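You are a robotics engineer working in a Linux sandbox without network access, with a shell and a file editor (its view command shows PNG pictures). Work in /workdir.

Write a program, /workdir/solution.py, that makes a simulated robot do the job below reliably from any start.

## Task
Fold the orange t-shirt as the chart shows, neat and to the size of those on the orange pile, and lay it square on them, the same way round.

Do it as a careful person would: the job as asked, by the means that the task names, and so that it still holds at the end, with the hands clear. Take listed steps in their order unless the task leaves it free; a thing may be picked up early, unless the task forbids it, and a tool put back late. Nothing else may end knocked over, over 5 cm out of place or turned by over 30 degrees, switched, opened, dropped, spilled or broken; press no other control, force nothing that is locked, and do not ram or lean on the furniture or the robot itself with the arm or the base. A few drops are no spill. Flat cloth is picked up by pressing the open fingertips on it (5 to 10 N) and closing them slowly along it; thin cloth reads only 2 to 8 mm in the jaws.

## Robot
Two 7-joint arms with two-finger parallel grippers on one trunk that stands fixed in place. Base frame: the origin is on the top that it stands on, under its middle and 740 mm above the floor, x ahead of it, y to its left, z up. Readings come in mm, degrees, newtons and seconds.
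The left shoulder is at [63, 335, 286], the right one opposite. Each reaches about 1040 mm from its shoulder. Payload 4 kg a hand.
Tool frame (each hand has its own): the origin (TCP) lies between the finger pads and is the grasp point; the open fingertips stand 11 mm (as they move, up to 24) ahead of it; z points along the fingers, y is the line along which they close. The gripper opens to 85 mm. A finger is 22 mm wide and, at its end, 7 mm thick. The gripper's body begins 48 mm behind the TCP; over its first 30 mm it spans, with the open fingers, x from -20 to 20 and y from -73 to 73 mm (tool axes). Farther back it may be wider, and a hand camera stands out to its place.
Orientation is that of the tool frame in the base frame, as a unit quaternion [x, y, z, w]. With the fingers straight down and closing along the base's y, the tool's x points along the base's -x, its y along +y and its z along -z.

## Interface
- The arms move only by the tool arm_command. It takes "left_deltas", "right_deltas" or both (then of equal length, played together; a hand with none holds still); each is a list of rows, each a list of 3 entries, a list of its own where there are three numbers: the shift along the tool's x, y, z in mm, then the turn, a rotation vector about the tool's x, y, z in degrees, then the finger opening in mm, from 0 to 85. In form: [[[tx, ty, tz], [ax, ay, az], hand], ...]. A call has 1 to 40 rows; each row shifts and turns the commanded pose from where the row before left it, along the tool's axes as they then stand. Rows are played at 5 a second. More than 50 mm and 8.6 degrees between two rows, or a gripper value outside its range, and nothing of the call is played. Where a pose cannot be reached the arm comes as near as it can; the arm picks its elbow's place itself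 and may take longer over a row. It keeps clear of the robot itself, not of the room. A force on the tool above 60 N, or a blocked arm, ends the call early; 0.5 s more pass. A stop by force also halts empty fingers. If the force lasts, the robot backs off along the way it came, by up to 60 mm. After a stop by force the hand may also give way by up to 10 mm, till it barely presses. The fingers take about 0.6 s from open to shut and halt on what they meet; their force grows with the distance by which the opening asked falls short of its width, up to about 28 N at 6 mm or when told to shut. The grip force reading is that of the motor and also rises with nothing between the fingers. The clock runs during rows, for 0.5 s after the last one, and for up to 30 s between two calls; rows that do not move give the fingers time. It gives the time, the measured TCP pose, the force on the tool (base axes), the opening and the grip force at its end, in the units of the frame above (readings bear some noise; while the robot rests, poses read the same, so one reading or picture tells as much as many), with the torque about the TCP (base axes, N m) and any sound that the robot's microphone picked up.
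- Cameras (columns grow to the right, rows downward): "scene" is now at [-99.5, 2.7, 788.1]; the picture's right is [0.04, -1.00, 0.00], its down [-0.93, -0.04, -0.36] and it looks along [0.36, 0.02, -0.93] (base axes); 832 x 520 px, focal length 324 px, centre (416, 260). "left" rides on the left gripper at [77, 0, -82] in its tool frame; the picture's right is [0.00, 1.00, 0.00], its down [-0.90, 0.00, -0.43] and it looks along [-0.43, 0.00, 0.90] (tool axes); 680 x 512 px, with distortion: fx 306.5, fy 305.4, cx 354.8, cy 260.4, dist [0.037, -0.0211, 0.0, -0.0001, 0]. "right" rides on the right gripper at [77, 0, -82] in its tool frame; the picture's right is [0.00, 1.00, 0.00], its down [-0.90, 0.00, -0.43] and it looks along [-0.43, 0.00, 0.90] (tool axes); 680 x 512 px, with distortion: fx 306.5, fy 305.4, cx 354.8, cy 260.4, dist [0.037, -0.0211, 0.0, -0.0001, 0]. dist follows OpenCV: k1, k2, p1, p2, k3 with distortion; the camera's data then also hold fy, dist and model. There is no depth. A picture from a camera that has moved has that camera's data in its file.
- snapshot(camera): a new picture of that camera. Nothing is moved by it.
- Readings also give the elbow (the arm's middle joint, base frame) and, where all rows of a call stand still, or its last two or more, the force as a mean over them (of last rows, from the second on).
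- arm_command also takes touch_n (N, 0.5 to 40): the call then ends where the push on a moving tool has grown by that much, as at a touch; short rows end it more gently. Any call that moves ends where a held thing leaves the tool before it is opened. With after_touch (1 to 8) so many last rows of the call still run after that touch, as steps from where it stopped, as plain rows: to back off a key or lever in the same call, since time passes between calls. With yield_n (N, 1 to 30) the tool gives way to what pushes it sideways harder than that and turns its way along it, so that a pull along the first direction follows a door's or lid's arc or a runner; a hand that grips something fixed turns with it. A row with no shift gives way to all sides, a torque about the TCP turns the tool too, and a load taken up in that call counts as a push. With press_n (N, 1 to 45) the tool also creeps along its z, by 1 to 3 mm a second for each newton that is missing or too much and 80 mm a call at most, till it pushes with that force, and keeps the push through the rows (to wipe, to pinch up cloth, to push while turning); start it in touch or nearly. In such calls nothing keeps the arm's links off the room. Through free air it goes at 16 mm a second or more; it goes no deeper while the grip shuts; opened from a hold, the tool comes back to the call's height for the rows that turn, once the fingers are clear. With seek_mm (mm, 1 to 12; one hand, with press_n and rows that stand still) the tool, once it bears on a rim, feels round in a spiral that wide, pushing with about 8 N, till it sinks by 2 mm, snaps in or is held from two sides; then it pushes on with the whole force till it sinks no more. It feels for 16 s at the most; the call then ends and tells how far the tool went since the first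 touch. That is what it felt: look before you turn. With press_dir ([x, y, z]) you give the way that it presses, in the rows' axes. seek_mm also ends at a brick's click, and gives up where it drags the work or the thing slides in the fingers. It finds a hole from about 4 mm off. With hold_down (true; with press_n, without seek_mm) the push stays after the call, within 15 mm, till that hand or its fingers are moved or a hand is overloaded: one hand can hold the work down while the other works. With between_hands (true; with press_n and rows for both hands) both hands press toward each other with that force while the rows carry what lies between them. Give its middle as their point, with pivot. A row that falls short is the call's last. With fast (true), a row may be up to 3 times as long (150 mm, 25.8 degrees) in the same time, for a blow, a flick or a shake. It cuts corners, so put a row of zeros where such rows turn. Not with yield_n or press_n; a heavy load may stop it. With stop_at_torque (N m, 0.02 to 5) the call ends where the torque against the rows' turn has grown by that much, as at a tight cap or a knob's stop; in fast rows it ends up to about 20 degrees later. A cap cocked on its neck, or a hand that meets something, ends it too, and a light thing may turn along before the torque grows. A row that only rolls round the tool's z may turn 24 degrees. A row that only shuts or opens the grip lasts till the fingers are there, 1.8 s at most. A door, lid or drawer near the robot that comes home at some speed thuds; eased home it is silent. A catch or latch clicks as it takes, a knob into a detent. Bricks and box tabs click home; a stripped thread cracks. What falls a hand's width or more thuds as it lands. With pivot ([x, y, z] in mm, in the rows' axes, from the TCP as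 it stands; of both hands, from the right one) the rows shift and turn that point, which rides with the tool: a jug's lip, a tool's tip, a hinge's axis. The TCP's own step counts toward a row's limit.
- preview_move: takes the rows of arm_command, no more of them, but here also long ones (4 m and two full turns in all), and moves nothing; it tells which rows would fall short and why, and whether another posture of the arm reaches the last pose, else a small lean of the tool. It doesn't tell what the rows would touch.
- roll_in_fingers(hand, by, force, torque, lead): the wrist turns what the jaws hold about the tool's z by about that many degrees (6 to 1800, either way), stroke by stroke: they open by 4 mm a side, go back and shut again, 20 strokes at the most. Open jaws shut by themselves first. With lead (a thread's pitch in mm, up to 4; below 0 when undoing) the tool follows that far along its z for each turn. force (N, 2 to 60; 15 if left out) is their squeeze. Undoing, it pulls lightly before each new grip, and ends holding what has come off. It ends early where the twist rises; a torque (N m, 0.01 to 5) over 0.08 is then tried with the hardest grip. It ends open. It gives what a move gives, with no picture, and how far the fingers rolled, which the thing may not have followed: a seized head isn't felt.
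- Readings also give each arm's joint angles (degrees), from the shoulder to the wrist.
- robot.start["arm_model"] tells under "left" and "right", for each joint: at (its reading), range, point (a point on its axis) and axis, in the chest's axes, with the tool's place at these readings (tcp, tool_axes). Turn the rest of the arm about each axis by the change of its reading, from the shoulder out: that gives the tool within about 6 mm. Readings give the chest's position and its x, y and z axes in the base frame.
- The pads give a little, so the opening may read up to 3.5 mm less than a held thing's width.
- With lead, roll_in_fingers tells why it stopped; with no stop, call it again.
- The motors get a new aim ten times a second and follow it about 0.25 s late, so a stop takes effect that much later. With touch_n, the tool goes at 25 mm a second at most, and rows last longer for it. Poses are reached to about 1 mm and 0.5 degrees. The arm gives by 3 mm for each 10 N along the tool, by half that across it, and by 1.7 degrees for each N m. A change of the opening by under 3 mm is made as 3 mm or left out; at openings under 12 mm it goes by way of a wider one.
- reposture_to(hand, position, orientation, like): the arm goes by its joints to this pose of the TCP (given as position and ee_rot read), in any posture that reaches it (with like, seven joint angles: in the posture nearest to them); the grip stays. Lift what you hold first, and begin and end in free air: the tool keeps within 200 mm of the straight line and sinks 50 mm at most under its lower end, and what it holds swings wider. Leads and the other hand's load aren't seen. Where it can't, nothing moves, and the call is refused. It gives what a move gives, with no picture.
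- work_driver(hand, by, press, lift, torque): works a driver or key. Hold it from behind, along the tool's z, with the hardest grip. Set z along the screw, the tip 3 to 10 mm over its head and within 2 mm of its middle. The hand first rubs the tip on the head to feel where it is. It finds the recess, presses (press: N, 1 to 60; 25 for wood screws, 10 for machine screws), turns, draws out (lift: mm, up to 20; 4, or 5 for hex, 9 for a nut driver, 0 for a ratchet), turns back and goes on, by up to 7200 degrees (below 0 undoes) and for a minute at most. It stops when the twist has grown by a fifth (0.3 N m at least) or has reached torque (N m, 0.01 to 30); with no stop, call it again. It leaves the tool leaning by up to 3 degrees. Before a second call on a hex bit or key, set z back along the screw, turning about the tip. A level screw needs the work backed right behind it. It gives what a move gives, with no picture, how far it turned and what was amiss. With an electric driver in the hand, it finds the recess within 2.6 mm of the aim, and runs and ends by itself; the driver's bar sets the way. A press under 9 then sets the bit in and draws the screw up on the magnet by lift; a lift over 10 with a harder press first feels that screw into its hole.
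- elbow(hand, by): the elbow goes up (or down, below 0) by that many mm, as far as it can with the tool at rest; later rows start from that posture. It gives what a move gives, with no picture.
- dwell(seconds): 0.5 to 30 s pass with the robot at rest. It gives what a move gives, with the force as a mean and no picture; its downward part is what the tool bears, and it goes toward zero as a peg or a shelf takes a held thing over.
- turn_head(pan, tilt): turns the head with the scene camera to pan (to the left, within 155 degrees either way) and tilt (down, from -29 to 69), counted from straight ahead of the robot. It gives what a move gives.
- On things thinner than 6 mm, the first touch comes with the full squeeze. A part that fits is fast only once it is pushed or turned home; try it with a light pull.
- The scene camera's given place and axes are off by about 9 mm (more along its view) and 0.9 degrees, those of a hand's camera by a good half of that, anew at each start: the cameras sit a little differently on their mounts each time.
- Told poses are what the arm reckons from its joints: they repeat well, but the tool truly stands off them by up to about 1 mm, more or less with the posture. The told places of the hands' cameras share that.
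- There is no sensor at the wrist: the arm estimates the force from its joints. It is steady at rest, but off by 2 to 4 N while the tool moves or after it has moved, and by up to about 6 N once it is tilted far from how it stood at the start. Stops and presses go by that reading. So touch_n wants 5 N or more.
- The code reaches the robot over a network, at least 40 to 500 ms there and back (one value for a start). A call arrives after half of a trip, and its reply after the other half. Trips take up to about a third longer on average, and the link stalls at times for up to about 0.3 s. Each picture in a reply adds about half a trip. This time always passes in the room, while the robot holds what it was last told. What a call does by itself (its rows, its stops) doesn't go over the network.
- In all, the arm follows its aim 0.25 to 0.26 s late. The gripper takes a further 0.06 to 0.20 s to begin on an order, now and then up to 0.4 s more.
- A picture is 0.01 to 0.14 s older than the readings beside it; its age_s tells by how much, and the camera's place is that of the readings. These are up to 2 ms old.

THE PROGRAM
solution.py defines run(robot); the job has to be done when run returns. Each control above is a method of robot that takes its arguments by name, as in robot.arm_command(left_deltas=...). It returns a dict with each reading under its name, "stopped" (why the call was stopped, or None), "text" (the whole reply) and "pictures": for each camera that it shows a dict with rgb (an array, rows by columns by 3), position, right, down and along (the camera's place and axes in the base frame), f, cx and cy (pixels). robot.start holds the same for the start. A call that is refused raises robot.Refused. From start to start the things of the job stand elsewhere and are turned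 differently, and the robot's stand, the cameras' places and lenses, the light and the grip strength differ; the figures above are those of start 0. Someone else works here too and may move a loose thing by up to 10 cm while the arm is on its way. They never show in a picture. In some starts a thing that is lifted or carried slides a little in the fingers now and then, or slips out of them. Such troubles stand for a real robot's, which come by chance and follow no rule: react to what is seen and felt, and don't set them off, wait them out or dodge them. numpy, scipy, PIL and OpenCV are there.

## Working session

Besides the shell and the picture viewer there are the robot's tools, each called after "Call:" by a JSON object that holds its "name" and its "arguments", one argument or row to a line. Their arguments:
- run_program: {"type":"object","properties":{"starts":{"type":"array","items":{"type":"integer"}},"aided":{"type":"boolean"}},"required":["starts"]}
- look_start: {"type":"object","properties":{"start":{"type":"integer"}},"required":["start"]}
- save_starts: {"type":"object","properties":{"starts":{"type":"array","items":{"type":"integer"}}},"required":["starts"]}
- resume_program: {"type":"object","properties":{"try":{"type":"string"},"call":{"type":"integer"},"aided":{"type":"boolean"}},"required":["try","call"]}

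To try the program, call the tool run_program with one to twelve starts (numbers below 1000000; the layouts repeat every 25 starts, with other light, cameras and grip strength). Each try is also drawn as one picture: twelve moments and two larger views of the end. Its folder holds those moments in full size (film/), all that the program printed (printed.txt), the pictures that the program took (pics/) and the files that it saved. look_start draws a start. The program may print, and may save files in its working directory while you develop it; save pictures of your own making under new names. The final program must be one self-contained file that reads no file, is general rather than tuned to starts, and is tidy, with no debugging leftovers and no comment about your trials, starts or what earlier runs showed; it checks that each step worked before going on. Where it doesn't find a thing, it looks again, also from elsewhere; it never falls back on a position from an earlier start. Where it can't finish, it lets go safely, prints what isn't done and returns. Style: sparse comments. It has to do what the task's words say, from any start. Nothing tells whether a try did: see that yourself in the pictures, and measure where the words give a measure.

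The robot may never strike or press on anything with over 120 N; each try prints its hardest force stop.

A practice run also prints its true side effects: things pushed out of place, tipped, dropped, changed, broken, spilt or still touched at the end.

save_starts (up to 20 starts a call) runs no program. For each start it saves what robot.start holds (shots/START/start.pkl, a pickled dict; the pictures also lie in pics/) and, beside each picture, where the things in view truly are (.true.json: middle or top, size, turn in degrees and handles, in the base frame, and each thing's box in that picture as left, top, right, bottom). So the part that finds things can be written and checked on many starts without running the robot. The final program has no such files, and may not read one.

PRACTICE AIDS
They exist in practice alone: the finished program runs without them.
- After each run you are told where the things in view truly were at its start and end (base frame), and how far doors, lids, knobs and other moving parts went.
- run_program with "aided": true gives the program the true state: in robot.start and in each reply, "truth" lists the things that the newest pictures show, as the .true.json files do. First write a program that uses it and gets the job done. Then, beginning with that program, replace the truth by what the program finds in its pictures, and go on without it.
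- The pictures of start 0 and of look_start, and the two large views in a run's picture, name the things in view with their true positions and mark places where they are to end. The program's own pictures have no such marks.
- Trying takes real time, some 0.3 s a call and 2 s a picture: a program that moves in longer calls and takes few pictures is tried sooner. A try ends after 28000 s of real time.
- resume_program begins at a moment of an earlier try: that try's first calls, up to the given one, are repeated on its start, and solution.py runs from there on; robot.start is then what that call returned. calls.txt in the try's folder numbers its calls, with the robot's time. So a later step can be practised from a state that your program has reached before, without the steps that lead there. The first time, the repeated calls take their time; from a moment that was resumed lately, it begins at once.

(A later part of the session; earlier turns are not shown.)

```bash
cd /workdir; ls dev runs; wc -l dev/*.py solution.py; cat dev/var.txt; cat dev/build.py
```

```text
dev:
build.py
devlog.py
dry.py
e1.py
e2.py
e3.py
e4.py
e5.py
edges.py
foot.py
grid.py
layouts.json
lib0.py
maps.py
mock.py
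mont.py
motion.py
orth.py
t.py
util.py
var.txt
vision.py
x1.py
x2.py
x3.py
x4.py
xlib.py

runs:
002_start1
004_start1
005_start0
006_start2
006_start8
007_start2
008_start13
008_start2
008_start21
008_start27
009_start0
009_start10
009_start12
009_start13
009_start2
009_start4
009_start7
009_start9
010_start10
010_start12
010_start13
010_start15
010_start18
010_start2
010_start21
010_start22
010_start27
010_start29
010_start4
010_start7
011_start2
     9 dev/build.py
    23 dev/devlog.py
     8 dev/dry.py
    17 dev/e1.py
    26 dev/e2.py
    30 dev/e3.py
    16 dev/e4.py
    42 dev/e5.py
    22 dev/edges.py
    37 dev/foot.py
    18 dev/grid.py
   104 dev/lib0.py
    11 dev/maps.py
    25 dev/mock.py
    11 dev/mont.py
   343 dev/motion.py
    14 dev/orth.py
    16 dev/t.py
    21 dev/util.py
   103 dev/vision.py
    39 dev/x1.py
    69 dev/x2.py
    32 dev/x3.py
    84 dev/x4.py
   111 dev/xlib.py
   664 solution.py
  1895 total
{2:V(0,4,20,44.,28,35),4:V(1,4,20,44.,28,10),7:V(0,4,30,44.,28,10),10:V(1,8,20,56.,28,10),
 12:V(0,8,16,36.,28,10),13:V(1,0,24,56.,16,35),0:V(0,4,20,44.,28,35),9:V(1,4,20,44.,28,10),
 11:V(0,8,30,56.,16,35),14:V(1,4,16,36.,28,35),18:V(0,0,20,44.,36,0),20:V(1,8,24,44.,16,20)}
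import sys,json,pickle
s=''.join(open('/workdir/dev/'+f+'.py').read() for f in ['motion','vision','devlog']+sys.argv[1:])
s=s.replace('__LAY__',repr(json.load(open('/workdir/dev/layouts.json'))))
if '__VAR__' in s:
    d=eval(open('/workdir/dev/var.txt').read(),{'V':lambda *a:'V'+repr(a)})
    f={i:round(pickle.load(open(f'/workdir/shots/{i}/start.pkl','rb'))['pictures']['scene']['f'],1) for i in d}
    assert len(set(f.values()))==len(f)
    s=s.replace('__VAR__','{'+','.join(f'{f[i]}:{v}' for i,v in d.items())+'}')
open('/workdir/solution.py','w').write(s)
```

```bash
cd /workdir; cat dev/motion.py
```

```text
import cv2
import numpy as np
from scipy import ndimage
from scipy.optimize import least_squares
from scipy.spatial.transform import Rotation

HANDS = ("left", "right")
SHOULDER = {"left": np.array([60., 330., 286.]), "right": np.array([60., -330., 286.])}
UPPER_ARM, FOREARM, WRIST_TO_TIP, TCP_TO_TIP = 421., 314., 333., 23.
# Spheres (x, y, z from the fingertips, radius) in tool axes.
HAND_BALLS = np.array([
    [0, 0, -22, 24], [0, 30, -68, 30], [0, -30, -68, 30], [0, 0, -120, 44], [77, 0, -105, 24],
    [0, 0, -170, 45], [52, 0, -198, 40], [0, 0, -255, 46], [0, 0, -333, 54]], float)
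ARM_RADII = np.r_[HAND_BALLS[:, 3], 46, 46, 48, 56, 52, 52, 54]
# Capsules (end, end, radius): the two arm columns, then the camera post.
TRUNK = [((60, 330, 0), (60, 330, 286), 54), ((60, -330, 0), (60, -330, 286), 54),
         ((0, 0, 0), (0, 0, 25), 52), ((0, 0, 85), (45, 0, 85), 32),
         ((0, 0, 100), (-140, 0, 740), 30), ((-120, 0, 780), (-120, 0, 800), 80)]


class Failed(Exception):
    """A step did not work."""


def vec(*a):
    return np.array(a, float)


def unit(v):
    return np.asarray(v, float) / max(np.linalg.norm(v), 1e-9)


def way(degrees):
    return np.stack([np.cos(np.radians(degrees)), np.sin(np.radians(degrees))], -1)


def angle(v):
    return np.degrees(np.arctan2(v[..., 1], v[..., 0]))


def wrap(degrees):
    return (degrees + 180) % 360 - 180


def left_of(v):
    return vec(-v[1], v[0])


# ---------------------------------------------------------------- arm model
# A hand pose is [x, y, z of the fingertips, yaw, lean x, lean y]; at zero lean the fingers
# point down, and they close across the yaw's direction.

def tool_axes(pose):
    flat = pose.reshape(-1, 6)
    lean = Rotation.from_rotvec(np.radians(np.c_[flat[:, 5], -flat[:, 4], 0 * flat[:, 4]]))
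    c, s = way(flat[:, 3]).T
    upright = np.stack([-c, -s, 0 * c, -s, c, 0 * c, 0 * c, 0 * c, 0 * c - 1], -1).reshape(-1, 3, 3)
    return (lean.as_matrix() @ upright).reshape(pose.shape[:-1] + (3, 3))


def arm_shape(hand, pose):
    """Spheres along the arm, and by how much it oversteps its joint ranges."""
    axes = tool_axes(pose)
    balls = pose[..., None, :3] + HAND_BALLS[:, :3] @ np.swapaxes(axes, -1, -2)
    wrist, shoulder = balls[..., -1, :], SHOULDER[hand]
    reach = wrist - shoulder
    span = np.linalg.norm(reach, axis=-1, keepdims=True)
    ahead = reach / span
    up = vec(0, 0, 1) - ahead * ahead[..., 2:]
    up /= np.linalg.norm(up, axis=-1, keepdims=True)
    held = span.clip(150, 734)
    along = (held ** 2 + UPPER_ARM ** 2 - FOREARM ** 2) / (2 * held)
    elbow = shoulder + along * ahead + np.sqrt((UPPER_ARM ** 2 - along ** 2).clip(0)) * up
    bend = np.degrees(np.arccos((((wrist - elbow) / FOREARM) * axes[..., 2]).sum(-1).clip(-1, 1)))
    roll = pose[..., 3] - heading(hand, wrist) - 180
    # An arm that reaches past the other one's column has to pass in front of it.
    tip_past, wrist_past = (-np.sign(shoulder[1]) * p[..., 1] - 330 for p in (pose, wrist))
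    share = (tip_past / (tip_past - wrist_past).clip(1)).clip(0, 1)
    behind = (150 - pose[..., 0] - share * (wrist[..., 0] - pose[..., 0])) * (tip_past / 40).clip(0, 1)
    over = np.stack([252 - span[..., 0], span[..., 0] - 712, 3 * (bend - 106), 2 * (abs(roll) - 150),
                     130 - np.linalg.norm(reach[..., :2], axis=-1), behind], -1)
    links = [wrist + (elbow - wrist) * k for k in (.25, .5, .75, 1)]
    links += [elbow + (shoulder - elbow) * k for k in (.22, .44, .66)]
    return np.concatenate([balls, np.stack(links, -2)], -2), over


def heading(hand, point):
    inward = -30 if hand == "left" else 30
    return wrap(angle(point[..., :2] - SHOULDER[hand][:2]) - inward) + inward


def capsule_gap(balls, radii, capsules):
    a, b = (np.array([c[i] for c in capsules], float) for i in (0, 1))
    d = balls[..., None, :] - a
    k = ((d * (b - a)).sum(-1) / ((b - a) ** 2).sum(-1)).clip(0, 1)
    gap = np.linalg.norm(d - k[..., None] * (b - a), axis=-1) - radii[:, None] - [c[2] for c in capsules]
    return gap.reshape(balls.shape[:-2] + (-1,))


def arm_strain(hand, pose, obstacles):
    balls, over = arm_shape(hand, pose)
    n = len(HAND_BALLS) + 2
    near = 14 - capsule_gap(balls[..., :n, :], ARM_RADII[:n], TRUNK + obstacles)
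    low = 8 + ARM_RADII[3:n] - balls[..., 3:n, 2]
    return balls, np.concatenate([over, near, low], -1).clip(0)


def pair_strain(a, b):
    square = (a * a).sum(-1)[..., None] + (b * b).sum(-1)[..., None, :] - 2 * a @ np.swapaxes(b, -1, -2)
    gap = np.sqrt(square.clip(0)) - ARM_RADII[:, None] - ARM_RADII
    return (18 - gap).clip(0).reshape(gap.shape[:-2] + (-1,))


def strain(poses, obstacles):
    a, sa = arm_strain("left", poses[..., :6], obstacles)
    b, sb = arm_strain("right", poses[..., 6:], obstacles)
    return np.concatenate([sa, sb, pair_strain(a, b)], -1)


def relax(wish, weight, obstacles, guess):
    """Bends a two-hand path (knots by 12) as little as it takes to be reachable and clear."""
    n = len(wish)
    diff = np.diff(np.eye(n), axis=0)
    smooth = np.kron(diff.T @ diff, np.diag(np.tile([.12, .12, .12, .3, .35, .35], 2) ** 2))
    spring = smooth + np.diag(weight.ravel() ** 2)
    probes = np.r_[np.zeros((1, 12)), .05 * np.eye(12)]

    def cost(x):
        d = (x - wish).ravel()
        return d @ spring @ d + (strain(x[1:], obstacles) ** 2).sum()

    x, best = guess, cost(guess)
    for _ in range(25):
        if best < 1e-3:
            break
        r = strain(x[:, None] + probes, obstacles)
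        r[0] = 0
        jac = (r[:, 1:] - r[:, :1]) / .05
        hess = spring.copy()
        for i in range(n):
            hess[12 * i:12 * i + 12, 12 * i:12 * i + 12] += jac[i] @ jac[i].T
        grad = spring @ (x - wish).ravel() + (jac @ r[:, 0, :, None]).ravel()
        step = -np.linalg.solve(hess, grad).reshape(n, 12)
        step *= min(1, 40 / max(abs(step).max(), 1e-9))
        trial = next((x + k * step for k in (1, .4, .15, .05) if cost(x + k * step) < best), None)
        if trial is None:
            break
        x, gain, best = trial, best - cost(trial), cost(trial)
        if gain < .003 * best:
            break
    return x, best


def choose_leans(path, weight, obstacles):
    """Gives each hand in turn the smoothest run of leans that is reachable and clear."""
    leans = np.stack(np.meshgrid(*[np.arange(-80, 81, 10.)] * 2), -1).reshape(-1, 2)
    leans = leans[np.linalg.norm(leans, axis=1) < 84]
    jump = .25 * ((leans[:, None] - leans) ** 2).sum(-1)
    path = path.copy()
    strains = [(arm_strain(h, path[:, 6 * i:6 * i + 6], obstacles)[1] ** 2).sum() for i, h in enumerate(HANDS)]
    for i in np.argsort(strains)[::-1]:
        own, other = slice(6 * i, 6 * i + 6), slice(6 - 6 * i, 12 - 6 * i)
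        poses = path[:, None, own].repeat(len(leans), 1)
        poses[..., 4:] = leans
        balls, over = arm_strain(HANDS[i], poses, obstacles)
        clash = pair_strain(balls, arm_shape(HANDS[1 - i], path[:, None, other])[0])
        pull = (leans - path[:, None, own][..., 4:]) * weight[:, None, own][..., 4:]
        cost = (over ** 2).sum(-1) + .3 * (clash ** 2).sum(-1) + (pull ** 2).sum(-1)
        for k in range(1, len(path)):
            cost[k] += (cost[k - 1] + jump).min(1)
        pick = cost[-1].argmin()
        for k in range(len(path) - 1, 0, -1):
            if weight[k, own][4] < 5:
                path[k, own] = poses[k, pick]
            pick = (cost[k - 1] + jump[pick]).argmin()
    return path


# ---------------------------------------------------------------- motion

FIXED = vec(30, 30, 30, 30, 30, 30)
ON_TRACK = vec(5, 5, 5, .1, .1, .1)
LOOSE = vec(.06, .06, .08, .03, .05, .05)


class Arms:
    def __init__(self, robot):
        self.robot, self.obstacles = robot, []
        self.pose, self.opening = {}, {}
        self.read(robot.start)
        for h in HANDS:
            width = robot.start[h + "_gripper_width"]
            self.opening[h] = min(width, 85.) if width > 12 else 0.

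    def read(self, reply):
        self.reply = reply
        for h in HANDS:
            rot = Rotation.from_quat(reply[h + "_ee_rot"])
            z = rot.apply([0, 0, 1])
            lean = unit(z[:2]) * np.degrees(np.arccos(np.clip(-z[2], -1, 1)))
            x = (Rotation.from_rotvec(np.radians([-lean[1], lean[0], 0])) * rot).apply([-1, 0, 0])
            tip = reply[h + "_position"] + TCP_TO_TIP * z
            near = self.pose[h][3] if h in self.pose else heading(h, tip) + 180
            self.pose[h] = np.r_[tip, near + wrap(angle(x) - near), lean]

    def send(self, paths, openings=None, **options):
        """Plays a pose a row, for each hand in paths."""
        count = len(next(iter(paths.values())))
        for first in range(0, count, 40):
            deltas = {}
            for h, path in paths.items():
                poses = np.vstack([self.pose[h], path[first:first + 40]])
                axes = tool_axes(poses)
                tcp = poses[:, :3] - TCP_TO_TIP * axes[..., 2]
                back = np.swapaxes(axes[:-1], 1, 2)
                shifts = (back @ np.diff(tcp, axis=0)[..., None])[..., 0]
                turns = Rotation.from_matrix(back @ axes[1:]).as_rotvec(degrees=True)
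                shifts *= np.minimum(1, 49.9 / np.linalg.norm(shifts, axis=1, keepdims=True).clip(1))
                turns *= np.minimum(1, 8.55 / np.linalg.norm(turns, axis=1, keepdims=True).clip(1))
                widths = (openings or {}).get(h, [self.opening[h]] * count)[first:first + 40]
                deltas[h + "_deltas"] = [[s.tolist(), t.tolist(), float(w)] for s, t, w in zip(shifts, turns, widths)]
                self.pose[h], self.opening[h] = poses[-1], widths[-1]
            self.read(self.robot.arm_command(**deltas, **options))
            log_move(self, paths, first)  # DEV
            if self.reply["stopped"]:
                return False
        return True

    def route(self, ways):
        """ways: for each moving hand, a list of (pose, weight); the lists are played in step."""
        wish = [np.r_[self.pose["left"], self.pose["right"]]]
        weight = [np.r_[FIXED, FIXED]]
        last = weight[0]
        for i in range(max(map(len, ways.values()))):
            legs = [ways[h][min(i, len(ways[h]) - 1)] if h in ways else (self.pose[h], FIXED) for h in HANDS]
            goal, hold = np.r_[legs[0][0], legs[1][0]], np.r_[legs[0][1], legs[1][1]]
            start = wish[-1]
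            n = int(np.ceil(max(self.size(goal - start, 70, 25), .01)))
            for k in range(1, n + 1):
                wish.append(start + (goal - start) * k / n)
                weight.append(hold if k == n else np.minimum(hold, last))
            last = hold
        task = np.array(wish), np.array(weight), self.obstacles
        path, cost = relax(*task, task[0])
        if cost > 400:
            path, cost = min((path, cost), relax(*task, choose_leans(*task)), key=lambda found: found[1])
        return path

    @staticmethod
    def size(change, mm, degrees):
        d = change.reshape(2, 6)
        lean = np.linalg.norm(d[:, 4:], axis=1)
        return max(((np.linalg.norm(d[:, :3], axis=1) + .4 * lean) / mm).max(),
                   (np.linalg.norm(d[:, 3:], axis=1) / degrees).max())

    def follow(self, ways, step=46., opening=None):
        path = self.route(ways)
        clock = np.r_[0, np.cumsum([self.size(d, step, 7.8) + 1e-6 for d in np.diff(path, axis=0)])]
        ticks = np.linspace(0, clock[-1], int(np.ceil(clock[-1])) + 1)[1:]
        rows = np.stack([np.interp(ticks, clock, column) for column in path.T], -1)
        log_plan(np.r_[path[:1], rows], strain(rows, self.obstacles).max(), self.obstacles)  # DEV
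        paths = {h: rows[:, 6 * i:6 * i + 6] for i, h in enumerate(HANDS) if h in ways}
        done = self.send(paths, {h: [w] * len(rows) for h, w in (opening or {}).items()})
        return done and all(np.linalg.norm(self.pose[h][:3] - paths[h][-1, :3]) < 12 for h in paths)

    def travel(self, goals, opening=None, hold=FIXED):
        """Empty hands go up, across and down to their goals."""
        ways = {}
        for h, goal in goals.items():
            here = self.pose[h]
            high = max(70., min(here[2], goal[2]))
            rise, over = here.copy(), goal.copy()
            rise[2], over[2] = max(high, here[2]), max(high, goal[2])
            middle = (rise + over) / 2
            middle[2] += min(60., .2 * np.linalg.norm(goal[:2] - here[:2]))
            ways[h] = [(rise, ON_TRACK), (middle, LOOSE), (over, hold), (goal, hold)]
        return self.follow(ways, opening=opening)

    def raise_elbows(self):
        """Undoes the elbows' sideways drift; the hands have to be in free air."""
        for h, sign in zip(HANDS, (-1, 1)):
            joints = self.reply[h + "_joint angles"]
            if abs(joints[2]) > 12 or joints[1] < 0:
                ahead = heading(h, self.pose[h])
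                like = [sign * ahead, 20, 0, 100, 0, 60, sign * (self.pose[h][3] - ahead - 180)]
                try:
                    self.read(self.robot.reposture_to(
                        hand=h, position=self.reply[h + "_position"], orientation=self.reply[h + "_ee_rot"],
                        like=[float(q) for q in like]))
                except self.robot.Refused:
                    self.read(self.robot.elbow(hand=h, by=300))
                log('elbow', h, np.int32(joints), np.int32(self.reply[h + "_joint angles"]))  # DEV

    def carry(self, tracks, turns=None, step=32.):
        """Fingertips along tracks (lists of points), turning with the cloth by turns (degrees)."""
        ways = {}
        for h, track in tracks.items():
            turn = turns if turns is not None else np.zeros(len(track))
            lean = self.pose[h][4:]
            ways[h] = [(np.r_[p, self.pose[h][3] + t, lean * (1 - (i + 1) / len(track))], ON_TRACK)
                       for i, (p, t) in enumerate(zip(track, turn))]
        return self.follow(ways, step)

    def grasp_poses(self, wishes):
        """wishes: hand -> (point, closing direction, tolerance, yaw change to come, lean). Returns poses, cost."""
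        options = {}
        for h in HANDS:
            if h not in wishes:
                options[h] = (self.pose[h][None], np.zeros(1))
                continue
            point, closing, tolerance, to_come, liked = wishes[h]
            off, flip, lean = (g.ravel() for g in np.meshgrid(
                np.linspace(-tolerance, tolerance, 3), np.arange(-2, 4) * 180, np.arange(-40, 41, 4)))
            yaw = wrap(closing + 90) + off + flip
            corner = 11 * np.cos(np.radians(lean)) * np.clip(lean / 10, -1, 1)
            poses = np.c_[point[:2] + way(yaw) * corner[:, None], point[2] + 11 * abs(np.sin(np.radians(lean))),
                          yaw, way(yaw) * lean[:, None]]
            roll = yaw + to_come / 2 - heading(h, point) - 180
            cost = (arm_strain(h, poses, self.obstacles)[1] ** 2).sum(-1) + (off / 6) ** 2
            cost += ((poses[:, 4:] - liked) ** 2).sum(-1) / 16
            cost += (roll / 50) ** 2 + ((abs(roll) + abs(to_come) / 2 - 140).clip(0) / 4) ** 2
            cost += ((yaw - self.pose[h][3]) / 90) ** 2
            keep = np.argsort(cost)[:80]
            options[h] = (poses[keep], cost[keep])
        (a, cost_a), (b, cost_b) = options["left"], options["right"]
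        clash = pair_strain(arm_shape("left", a)[0][:, None], arm_shape("right", b)[0][None])
        total = cost_a[:, None] + cost_b + (clash ** 2).sum(-1)
        i, j = np.unravel_index(total.argmin(), total.shape)
        return {h: p for h, p in zip(HANDS, (a[i], b[j])) if h in wishes}, total[i, j]

    def hover(self, poses, bite, height=50.):
        return self.travel({h: p + vec(0, 0, height, 0, 0, 0) for h, p in poses.items()}, {h: bite for h in poses})

    def pinch(self, poses, drift=None, force=7.):
        """Presses the open fingertips on the cloth and closes them; drift moves the hand meanwhile."""
        self.follow({h: [(p + vec(0, 0, 3, 0, 0, 0), FIXED)] for h, p in poses.items()}, 25.)
        shut = vec(0, 0, .33, .67, 1, 1)
        paths = {h: self.pose[h] + np.outer(shut, np.r_[(drift or {}).get(h, (0, 0)), 0, 0, 0, 0]) for h in poses}
        self.send(paths, {h: self.opening[h] * (1 - shut) for h in poses}, press_n=force)

    def open(self, hands, width, drift=None):
        paths = {h: (self.pose[h] + np.r_[(drift or {}).get(h, (0, 0)), 0, 0, 0, 0])[None].repeat(2, 0) for h in hands}
        self.send(paths, {h: [width] * 2 for h in hands})
```

```bash
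cd /workdir; cat dev/xlib.py dev/x4.py
```

```text
class Frame:
    """u runs from the hem to the collar, v to its left."""

    def __init__(self, origin, degrees):
        self.origin, self.degrees = np.array(origin[:2], float), float(degrees)
        self.u = way(self.degrees)
        self.v = left_of(self.u)

    def at(self, u, v, z=0.):
        return np.r_[self.origin + u * self.u + v * self.v, z]

    def local(self, points):
        d = np.asarray(points)[..., :2] - self.origin
        return np.stack([d @ self.u, d @ self.v], -1)

LAY=__LAY__
def which(robot):
    c=np.array(truth(robot.start)['own_corners'])[:2,:2]
    return min(LAY,key=lambda k:np.abs(np.array(LAY[k]['hem'])-c).sum())

class X:
    def __init__(s,robot):
        s.robot=robot; s.arms=Arms(robot); s.k=which(robot); s.lay=LAY[s.k]; s.edge=s.lay['edge']
        pic=robot.start['pictures']['scene']; v=View(pic)
        hem,_=find_hem(v); px=v.pixels([np.r_[p,3] for p,_ in hem])
        s.hem=np.array(truth(robot.start)['own_corners'])[:2,:2]; s.inward=[d for _,d in hem]
        tc=s.hem+2*np.array(s.inward)
        s.err=least_squares(lambda e:np.r_[((View(pic,e).ground(px,3.)-tc)/1.5).ravel(),e/vec(7,7,12,.7,.7,.7)],np.zeros(6)).x
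        log('err',np.round(s.err,1))
    def look(s,tag):
        r=s.robot.snapshot(camera='scene'); log_truth(tag,r)
        if 'pictures' not in r or isinstance(s.robot,globals().get('Mock',())): return None
        s.view=View(r['pictures']['scene'],s.err)
        g=np.stack(np.meshgrid(np.arange(560,-160,-1.5),np.arange(400,-440,-1.5),indexing='ij'),-1)
        cv2.imwrite(f'o_{tag}.png',s.view.sample(s.view.rgb,g,4.)[...,::-1])
        return s.view
    def loop(s,near):
        sh=s.view.outlines(4.,15000.)
        return evenly(min(sh,key=lambda o:np.linalg.norm(o.mean(0)-near[:2])))
    def park(s):
        s.arms.travel({'left':vec(400,480,200,200,0,0),'right':vec(430,-520,200,160,0,0)},hold=vec(.3,.3,.3,.02,.1,.1)); s.arms.raise_elbows()
    def grab(s,wishes,bite=40.,drift=None):
        poses,cost=s.arms.grasp_poses(wishes); log('grasp cost %.0f'%cost,{h:np.int32(p).tolist() for h,p in poses.items()})
        s.arms.hover(poses,bite); s.arms.pinch(poses,drift)
    def first(s,F):
        a=s.arms; d=angle(s.hem[0]-s.hem[1]); turn=wrap(F.degrees-90-d)
        s.grab({h:(np.r_[p+24*i,3],d,12,turn,0) for h,p,i in zip(HANDS,s.hem,s.inward)})
        def pair(c,z,w,deg): return [np.r_[c[:2]+sg*w/2*way(deg),z] for sg in (1,-1)]
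        e=d+turn; p0=[a.pose[h][:3] for h in HANDS]; m=(p0[0]+p0[1])/2
        K=[[p+vec(0,0,200) for p in p0],pair(vec(320,m[1]),490,335,d),pair(vec(320,m[1])/2+F.at(455,0)[:2]/2,490,335,d+turn/2),pair(F.at(465,0),490,338,e),
           pair(F.at(440,0),430,338,e),pair(F.at(345,0),325,338,e),pair(F.at(175,0),160,338,e),pair(F.at(17,0),14,338,e)]
        a.carry({h:[k[i] for k in K] for i,h in enumerate(HANDS)},[0,0,turn/2,turn,turn,turn,turn,turn])
def side_line(P,axis,sign,lo,hi,beyond):
    """outer boundary: coordinate `axis` extreme in direction sign, for other coordinate in lo..hi"""
    q=P[(P[:,1-axis]>lo)&(P[:,1-axis]<hi)&(sign*P[:,axis]>beyond)]
    return fit_line(q)

def find_neck(loop,near):
    hull=cv2.convexHull(loop.astype(np.float32),returnPoints=False).ravel(); hull.sort()
    best=None
    for i,j in zip(hull,np.roll(hull,-1)):
        arc=loop[np.arange(i,i+(j-i)%len(loop)+1)%len(loop)]; ch=arc[-1]-arc[0]; n=np.linalg.norm(ch)
        depth=abs((arc-arc[0])@left_of(unit(ch))).max(); mid=(arc[0]+arc[-1])/2
        miss=np.linalg.norm(mid-near[:2])
        if 70<n<135 and 7<depth<45 and miss<110 and (best is None or miss<best[0]): best=(miss,mid)
    return None if best is None else best[1]
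def edge_v(P,sign,lo,hi):
    """outermost v as a line in u"""
    q=[]
    for u in np.arange(lo,hi,6.):
        m=P[abs(P[:,0]-u)<3]
        if len(m): q.append((u,sign*(sign*m[:,1]).max()))
    p,d=fit_line(np.array(q)); return p,d*np.sign(d[0])
def edge_u(P,sign,lo,hi):
    p,d=edge_v(P[:,::-1],sign,lo,hi); return p[::-1],d[::-1]
def v_at(line,u): return line[0][1]+(u-line[0][0])*line[1][1]/line[1][0]
def u_at(line,v): return line[0][0]+(v-line[0][1])*line[1][0]/line[1][1]
def mount(x,F,side,off,lo=30,hi=260):
    """frame from the neck and the hem corner on one side"""
    loop=x.loop(F.at(235,0)); neck=find_neck(loop,F.at(465,0))
    for _ in range(2):
        P=F.local(loop); c=crossing(edge_u(P,-1,-70,70),edge_v(P,side,lo,hi)); c=F.at(*c)[:2]
        if neck is None: deg=F.degrees+angle(edge_v(P,side,lo,hi)[1]); o=c-side*off*left_of(way(deg))
        else: o=c-side*off*F.v; deg=F.degrees+wrap(angle(neck-o)-F.degrees)
        F=Frame(o,deg)
    F.length=470. if neck is None else F.local(neck)[0]
    log('frame',np.int32(F.origin),round(F.degrees,1),'len',int(F.length),'neck',neck is not None)
    return F,F.local(loop)
def flip_over(x,starts,ends,var,zend,tag,rise=.85):
    """starts/ends: hand->xy"""
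    a=x.arms; ways={}; onward={}
    for h in starts:
        p0=a.pose[h].copy(); s=p0[:2]; e=ends[h][:2]; d=unit(e-s); r=np.linalg.norm(e-s)/2; onward[h]=d; ways[h]=[]
        for k,(f,z) in enumerate([(.25,.55*r*rise/.85),(1,rise*r),(1.7,.5*r+zend),(2,zend+var['lean']*.3)]):
            lean=p0[4:]+(-d*var['lean']-p0[4:])*(k+1)/4
            ways[h].append((np.r_[s+d*r*f,z,p0[3],lean],vec(5,5,5,.1,.3,.3)))
    a.follow(ways,25.)
    let_go(x,onward,var)
def let_go(x,onward,var):
    a=x.arms; w=24.
    a.open(list(onward),w,{h:d*(w/2 if var['sweep'] else 0) for h,d in onward.items()})
    a.follow({h:[(a.pose[h]+np.r_[d*(40 if var['sweep'] else 25),0 if var['sweep'] else 20,0,0,0],vec(5,5,5,.1,.3,.3))] for h,d in onward.items()},14.)
def edge_grab(x,edges,var,z=3.,bite=None,to_come={},lean={}):
    """edges: hand -> (edge point, inward direction)"""
    bite=bite or var['bite']; inset=var['depth']*bite/var['bite']-bite/2
    x.grab({h:(np.r_[p[:2]+d*inset,z],angle(d),10,to_come.get(h,0),lean.get(h,0)) for h,(p,d) in edges.items()},bite,{h:d*bite/2*var['drift'] for h,(p,d) in edges.items()})

def v_edge(P,u,sign):
    m=P[abs(P[:,0]-u)<8]; v=sign*m[:,1]; return sign*v[v>v.max()-8].mean()
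def u_edge(P,v,sign): return v_edge(P[:,::-1],v,sign)

def run(robot):
    x=X(robot); a=x.arms; var=VAR[round(robot.start['pictures']['scene']['f'],1)]; log('layout',x.k,'var',var)
    robot.turn_head(pan=0,tilt=69); t=np.clip((x.edge-364)/60,0,1)
    F=Frame((262+20*t,205),270)
    x.first(F)
    a.open(HANDS,36.)
    x.park(); P=None; W=100.
    sl=vec(365,-215); F.length=470; hv=-175
    if x.look('1'):
        F,P=mount(x,F,-1,175); hv=v_edge(P,22,-1)
        q=P[(P[:,0]>355)&(P[:,0]<385)]; sl=q[q[:,1].argmin()]; log('sleeve',np.int32(sl))
    pts={'left':vec(20,hv),'right':sl}
    edge_grab(x,{h:(F.at(*p),F.v) for h,p in pts.items()},var)
    flip_over(x,pts,{h:F.at(p[0],-2*W-p[1]-(12,36)[h=='right']) for h,p in pts.items()},var,12,'2')
    x.park(); A=(vec(0,-W),vec(1,0)); pts={'left':vec(50,-W),'right':vec(385,-W)}
    if x.look('2'):
        P=F.local(x.loop(F.at(235,0))); A=edge_v(P,-1,20,430); log('A edge %.0f %.0f'%(v_at(A,30),v_at(A,420)))
        pts={h:vec(p[0],v_edge(P,p[0],-1)) for h,p in pts.items()}
    G=Frame(vec(148+17*t,-55+15*t)-235*way(256+6*t),256+6*t)
    edge_grab(x,{h:(F.at(*p),F.v) for h,p in pts.items()},var,6.,44.)
    q={h:F.local(a.pose[h]) for h in HANDS}
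    a.carry({h:[F.at(*p,14),G.at(*p,14)] for h,p in q.items()},[0,wrap(G.degrees-F.degrees)],22.)
    a.open(HANDS,36.)
    x.park(); F=G; F.length=470; sl=vec(345,255); hv=175
    if x.look('3'):
        F,P=mount(x,F,1,175,30,230); A=edge_v(P,-1,20,430); log('A edge %.0f %.0f'%(v_at(A,30),v_at(A,420))); hv=v_edge(P,22,1)
        q=P[(P[:,0]>300)&(P[:,0]<430)]; q=q[(F.origin+q@np.array([F.u,F.v]))[:,0]<x.edge-14]; sl=q[(q[:,1]+.2*q[:,0]).argmax()]; log('sleeve',np.int32(sl))
    pts={'left':vec(20,hv),'right':sl+vec(-6,-5)}
    edge_grab(x,{h:(F.at(*p),-F.v) for h,p in pts.items()},var)
    flip_over(x,pts,{h:F.at(p[0],2*W-p[1]+(22,46)[h=='right']) for h,p in pts.items()},var,14,'4')
    x.park(); B=(vec(0,W),vec(1,0)); pts={'left':vec(0,-75),'right':vec(0,75)}
    if x.look('4'):
        P=F.local(x.loop(F.at(235,0))); A=edge_v(P,-1,20,430); B=edge_v(P,1,20,430)
        log('A edge %.0f %.0f B edge %.0f %.0f'%(v_at(A,30),v_at(A,420),v_at(B,30),v_at(B,420)))
        pts={h:vec(u_edge(P,v,-1),v) for h,v in (('left',v_edge(P,25,-1)+24),('right',v_edge(P,25,1)-24))}
    edge_grab(x,{h:(F.at(*p),F.u) for h,p in pts.items()},var,6.)
    q={h:F.local(a.pose[h]) for h in HANDS}; mid=(q['left'][1]+q['right'][1])/2
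    for h in HANDS: q[h][1]+=var['taut']/2*np.sign(q[h][1]-mid)
    a.carry({h:[F.at(*p,30),F.at(p[0]-20,p[1]+15,110),F.at(-10,p[1]+25,195)] for h,p in q.items()},[0,-2,-4],22.)
    neck=F.at(320,10)[:2]
    if x.look('5a'):
        tn=np.array(truth(robot.snapshot(camera='scene'))['neck'][:2])+17*F.u; n=find_neck(x.loop(F.at(200,0)),F.at(320,0)); log('neck seen',n,'truth',tn); neck=tn if n is None else n
    d=unit(neck-F.at(-10,25)[:2]); d=unit(d+F.u); G=Frame(neck-470*d,angle(d)); log('neck',np.int32(neck),G.degrees)
    ways={}
    for h,p in q.items():
        p0=a.pose[h].copy(); ways[h]=[]
        for k,(u,z) in enumerate([(250,200),(355,150),(412,80),(436,26+.3*var['lean'])]):
            ways[h].append((np.r_[G.at(u,p[1],z),p0[3],p0[4:]+(-d*var['lean']-p0[4:])*(k+1)/4],vec(5,5,5,1,.3,.3)))
    a.follow(ways,25.); let_go(x,{h:d for h in HANDS},var)
    x.park(); pts={'left':vec(228,105-var['inset']),'right':vec(228,-105+var['inset'])}
    if x.look('5'):
        P=G.local(x.loop(G.at(350,0))); log('package',np.int32(P.min(0)),np.int32(P.max(0))); u0=u_edge(P,0,-1)
        A=edge_v(P,-1,u0+15,u0+190); B=edge_v(P,1,u0+15,u0+190)
        pts={h:vec(u_edge(P,v,-1),v) for h,v in (('right',v_edge(P,u0+25,-1)+var['inset']),('left',v_edge(P,u0+25,1)-var['inset']))}
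    c=x.lay['pyaw']+90; T=Frame(np.array(x.lay['pile'])-122*way(c),c)
    turn=(c-(G.degrees-180))%360
    edge_grab(x,{h:(G.at(*p),G.u) for h,p in pts.items()},var,8.,var['big'],{'left':turn+40,'right':turn+130},{'left':-G.v*var['side']})
    p0={h:a.pose[h].copy() for h in HANDS}; half=np.linalg.norm((p0['left']-p0['right'])[:2])/2+var['taut']/2; m=(p0['left']+p0['right'])[:2]/2
    sg={'left':1,'right':-1}
    def both(K,wl):
        ways={}
        for h in HANDS:
            ways[h]=[]
            for p,f,beta in K:
                u=way(G.degrees+turn*f); v=left_of(u); lean=v*(p0[h][4:]@G.v)-u*beta
                ways[h].append((np.r_[p[:2]+v*half*sg[h],p[2],p0[h][3]+turn*f,lean],vec(5,5,5,.5,wl,wl)))
        return ways
    K=[(np.r_[m+G.u*20,70],0,0),(np.r_[m+G.u*70,200],0,0),(np.r_[m+G.u*120+vec(40,0),315],0,0),(vec(340,-260,320),.55,0),(T.at(40,0,320),1,0),(T.at(245,0,315),1,0)]
    a.follow(both(K,.1),30.)
    robot.snapshot(camera='scene'); robot.snapshot(camera='right'); robot.snapshot(camera='left')
    b=var['beta']
    a.follow(both([(T.at(245,0,275),1,0),(T.at(205,0,232),1,0),(T.at(105,0,140),1,b/2),(T.at(14,0,62+.2*b),1,b)],.15),22.)
    w=28.; a.open(HANDS,w)
    a.follow({h:[(a.pose[h]+np.r_[-tool_axes(a.pose[h])[:,2]*30-np.r_[T.u*15,0],0,0,0],vec(5,5,5,.1,.3,.3))] for h in HANDS},14.)
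    a.travel({'left':vec(450,50,300,150,0,0)})
    m=T.at(122,0); over=np.r_[m[:2]+unit(m[:2]-SHOULDER['right'][:2])*30,260,heading('right',m)+180,0,0]
    a.travel({'right':over},{'right':85.}); r=robot.snapshot(camera='right'); log_truth('6',r)
    if 'pictures' in r and not isinstance(robot,globals().get('Mock',())):
        v=View(r['pictures']['right']); g=np.stack(np.meshgrid(np.arange(290,-50,-1.),np.arange(170,-170,-1.),indexing='ij'),-1)
        cv2.imwrite('o_6.png',v.sample(v.rgb,T.origin+g@np.array([T.u,T.v]),60.)[...,::-1])
        a.travel({'right':np.r_[T.at(-60,0,200),over[3],0,0]}); robot.snapshot(camera='right')
V=lambda drift,taut,inset,big,side,beta: dict(bite=36.,depth=25,drift=drift,lean=22,sweep=1,big=big,taut=taut,inset=inset,side=side,beta=beta)
VAR=__VAR__
```

```bash
cd /workdir; cat dev/vision.py dev/devlog.py dev/grid.py dev/dry.py
```

```text
# ---------------------------------------------------------------- vision

CELL = 2.
GRID = np.stack(np.meshgrid(np.arange(-500, 950, CELL), np.arange(-950, 950, CELL), indexing="ij"), -1)


class View:
    """A picture with its camera; error is the mount's shift (mm) and turn (degrees) in camera axes."""

    def __init__(self, picture, error=np.zeros(6)):
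        self.picture, self.rgb = picture, np.ascontiguousarray(picture["rgb"])
        axes = np.array([picture["right"], picture["down"], picture["along"]], float).T
        self.place = np.array(picture["position"], float) + axes @ error[:3]
        self.axes = axes @ Rotation.from_rotvec(error[3:], degrees=True).as_matrix()
        self.focal = vec(picture["f"], picture.get("fy", picture["f"]))
        self.centre = vec(picture["cx"], picture["cy"])
        self.dist = np.array(picture.get("dist", np.zeros(5)), float)

    def pixels(self, points):
        d = (np.asarray(points, float) - self.place) @ self.axes
        p = d[..., :2] / d[..., 2:].clip(1)
        r2 = (p * p).sum(-1, keepdims=True)
        k1, k2, p1, p2, k3 = self.dist
        q = p * (1 + r2 * (k1 + r2 * (k2 + r2 * k3)) + 2 * (p @ vec(p2, p1))[..., None]) + r2 * vec(p2, p1)
        return np.where(r2 < 3, q * self.focal + self.centre, -1e3)

    def ground(self, pixels, z=0.):
        p = ((np.asarray(pixels, float) - self.centre) / self.focal).reshape(-1, 1, 2)
        p = cv2.undistortPoints(p, np.eye(3), self.dist).reshape(-1, 2)
        rays = np.c_[p, np.ones(len(p))] @ self.axes.T
        hits = self.place + rays * ((z - self.place[2]) / rays[:, 2:].clip(None, -1e-3))
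        return hits[:, :2].reshape(np.shape(pixels))

    def sample(self, image, points, z):
        p = self.pixels(np.concatenate([points, np.full(points.shape[:-1] + (1,), z)], -1)).astype(np.float32)
        return cv2.remap(image, p[..., 0], p[..., 1], cv2.INTER_LINEAR)

    def orange(self):
        """Above 0.5 on orange cloth."""
        r, g, b = np.moveaxis(cv2.GaussianBlur(self.rgb.astype(np.float32), (0, 0), .7), -1, 0)
        return ((r - g) / (r + g + 12) / .44).clip(0, 1) * (b < .62 * r + 8)

    def outlines(self, z, least=6000.):
        """The orange patches' outlines on the level z, in mm."""
        fine = cv2.resize(self.orange(), None, fx=2, fy=2, interpolation=cv2.INTER_LINEAR) > .5
        contours = cv2.findContours(fine.astype(np.uint8), cv2.RETR_EXTERNAL, cv2.CHAIN_APPROX_NONE)[0]
        shapes = [self.ground((c[:, 0] - .5) / 2, z) for c in contours if len(c) > 100]
        return sorted((s for s in shapes if least < area(s) < 3e5), key=area, reverse=True)


def area(outline):
    return cv2.contourArea(outline.astype(np.float32))


def fit_line(points):
    """A point on the line and its direction, heedless of strays."""
    dx, dy, x, y = cv2.fitLine(points.astype(np.float32), cv2.DIST_WELSCH, 3, .01, .01).ravel()
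    return vec(x, y), vec(dx, dy)


def crossing(a, b):
    return a[0] + a[1] * (left_of(b[1]) @ (b[0] - a[0])) / (left_of(b[1]) @ a[1])


def evenly(outline, step=2.):
    loop = ndimage.gaussian_filter1d(outline, 1.5, axis=0, mode="wrap")
    loop = np.vstack([loop, loop[:1]])
    run = np.r_[0, np.cumsum(np.linalg.norm(np.diff(loop, axis=0), axis=1))]
    ticks = np.arange(0, run[-1], step)
    loop = np.stack([np.interp(ticks, run, column) for column in loop.T], -1)
    return loop if cv2.contourArea(loop.astype(np.float32), True) > 0 else loop[::-1]


def corners(outline, reach=30):
    """Sharp corners with straight sides: (point, inward direction, place along the outline)."""
    loop = evenly(outline)
    before, after = np.roll(loop, reach, 0) - loop, np.roll(loop, -reach, 0) - loop
    opening = (angle(before) - angle(after)) % 360
    found = []
    for i in np.flatnonzero((opening == ndimage.minimum_filter1d(opening, 41, mode="wrap")) & (opening < 122)):
        sides = [loop[(i + s * np.arange(5, reach + 6)) % len(loop)] for s in (-1, 1)]
        lines = [fit_line(s) for s in sides]
        bow = max(abs((s - p) @ left_of(d)).max() for s, (p, d) in zip(sides, lines))
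        point = crossing(*lines)
        if bow < 4 and np.linalg.norm(point - loop[i]) < 12:
            found.append((point, unit(unit(before[i]) + unit(after[i])), 2. * i))
    return found, 2. * len(loop)


def find_hem(view):
    """The two corners of the loose shirt's hem, as (point, inward direction), and the shirt's outline."""
    best = None
    for outline in view.outlines(3., 40000.):
        found, girth = corners(outline)
        for a in found:
            for b in found:
                span, run = np.linalg.norm(a[0] - b[0]), (b[2] - a[2]) % girth
                miss = abs(span - 335) + abs(run - 350)
                if 280 < span < 390 and run < 1.2 * span and (best is None or miss < best[0]):
                    best = (miss, [b[:2], a[:2]], outline)
    return best and best[1:]
import time as _time
_T0=_time.time()
def log(*a):
    with open('log.txt','a') as f: print(*a,file=f)
def log_move(arms,paths,first):
    l=arms.reply; o=f"t={l['time']:.1f} r={_time.time()-_T0:.0f} {l['stopped'] or ''}"
    for h in paths:
        want=paths[h][first:first+40][-1]; e=arms.pose[h]-want
        o+=f" | {h[0]} {np.round(arms.pose[h]).astype(int).tolist()} e{np.linalg.norm(e[:3]):.0f}/{np.linalg.norm(e[3:]):.0f} F{np.round(l[h+'_ft_force']).astype(int).tolist()} w{l[h+'_gripper_width']} g{l[h+'_finger_force']:.0f}"
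        if np.linalg.norm(e[:3])>8 or np.linalg.norm(e[3:])>5: o+=f" !!SHORT q{np.round(l[h+'_joint angles']).astype(int).tolist()}"
    log(o.replace(', ',','))
    if l['stopped'] or '!!' in o: log('   TEXT',[x for x in l['text'].split('\n') if not x.startswith(('left_','right_','chest','head','time','left j','right j'))])
def log_plan(path,worst,obst):
    if worst>8:
        s=strain(path[1:],obst); i,j=map(int,np.unravel_index(s.argmax(),s.shape)); m=(s.shape[1]-256)//2
        what=f'pair {divmod(j-2*m,16)}' if j>=2*m else ('L','R')[j//m]+(' '+['near','far','bend','roll','axis','behind'][j%m] if j%m<6 else f' ball/cap {divmod(j%m-6,6+len(obst))}')
        log(f'   plan strain {worst:.0f} knot {i+1}/{len(path)-1} {what} at',np.round(path[i+1]).astype(int).tolist())
def truth(reply,name='orange t-shirt'):
    for x in reply.get('truth') or []:
        if x['name']==name: return x
def log_truth(tag,reply):
    x=truth(reply)
    if x: log('##',tag,f"t={reply.get('time')}",np.int32(x['own_corners']).tolist(),np.int32(x['neck']).tolist(),'top',x['top_z'],'c',np.int32(x['corners']).tolist())
import sys,cv2,numpy as np,os
# grid.py run starts(comma) tags(comma) scale [rows per start group]
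run=sys.argv[1]; starts=sys.argv[2].split(','); tags=sys.argv[3].split(','); sc=float(sys.argv[4]); per=int(sys.argv[5]) if len(sys.argv)>5 else 1
crop=eval(sys.argv[6]) if len(sys.argv)>6 else (60,400,100,500)
H,W=crop[1]-crop[0],crop[3]-crop[2]; ims=[]
for s in starts:
    for t in tags:
        f=f'/workdir/runs/{run}_start{s}/o_{t}.png'; a=np.zeros((H,W,3),np.uint8)
        if os.path.exists(f):
            b=cv2.imread(f)
            if b.shape[:2]==(480,560): a=b[crop[0]:crop[1],crop[2]:crop[3]]
            else: k=min(H/b.shape[0],W/b.shape[1]); b=cv2.resize(b,None,fx=k,fy=k,interpolation=cv2.INTER_AREA)[:H,:W]; a[:b.shape[0],:b.shape[1]]=b
            m=a[...,2].astype(int)-a[...,1]>30
            if m.sum()>500: a=np.clip(a*(185/np.percentile(a[...,2][m],70)),0,255).astype(np.uint8)
        a=cv2.resize(a,None,fx=sc,fy=sc,interpolation=cv2.INTER_AREA if sc<1 else cv2.INTER_CUBIC); cv2.putText(a,f'{s}:{t}',(3,14),0,.5,(0,255,255),1); ims.append(a)
n=len(tags)*per
while len(ims)%n: ims.append(ims[0]*0)
cv2.imwrite('/workdir/pics/t.png',np.vstack([np.hstack(ims[i:i+n]) for i in range(0,len(ims),n)]))
import sys,os,time
sys.path.insert(0,'/workdir/dev'); from mock import Mock
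os.makedirs('/tmp/dry',exist_ok=True); os.chdir('/tmp/dry')
exec(open('/workdir/solution.py').read())
for i in sys.argv[1:]:
    open('log.txt','w').close(); t=time.time(); run(Mock(int(i))); print('=====',i,'%.1f s'%(time.time()-t))
    L=open('log.txt').read().split('\n')
    print('\n'.join(l[:230] for l in L if len(sys.argv)==2 or 'strain' in l or 'cost' in l))
```

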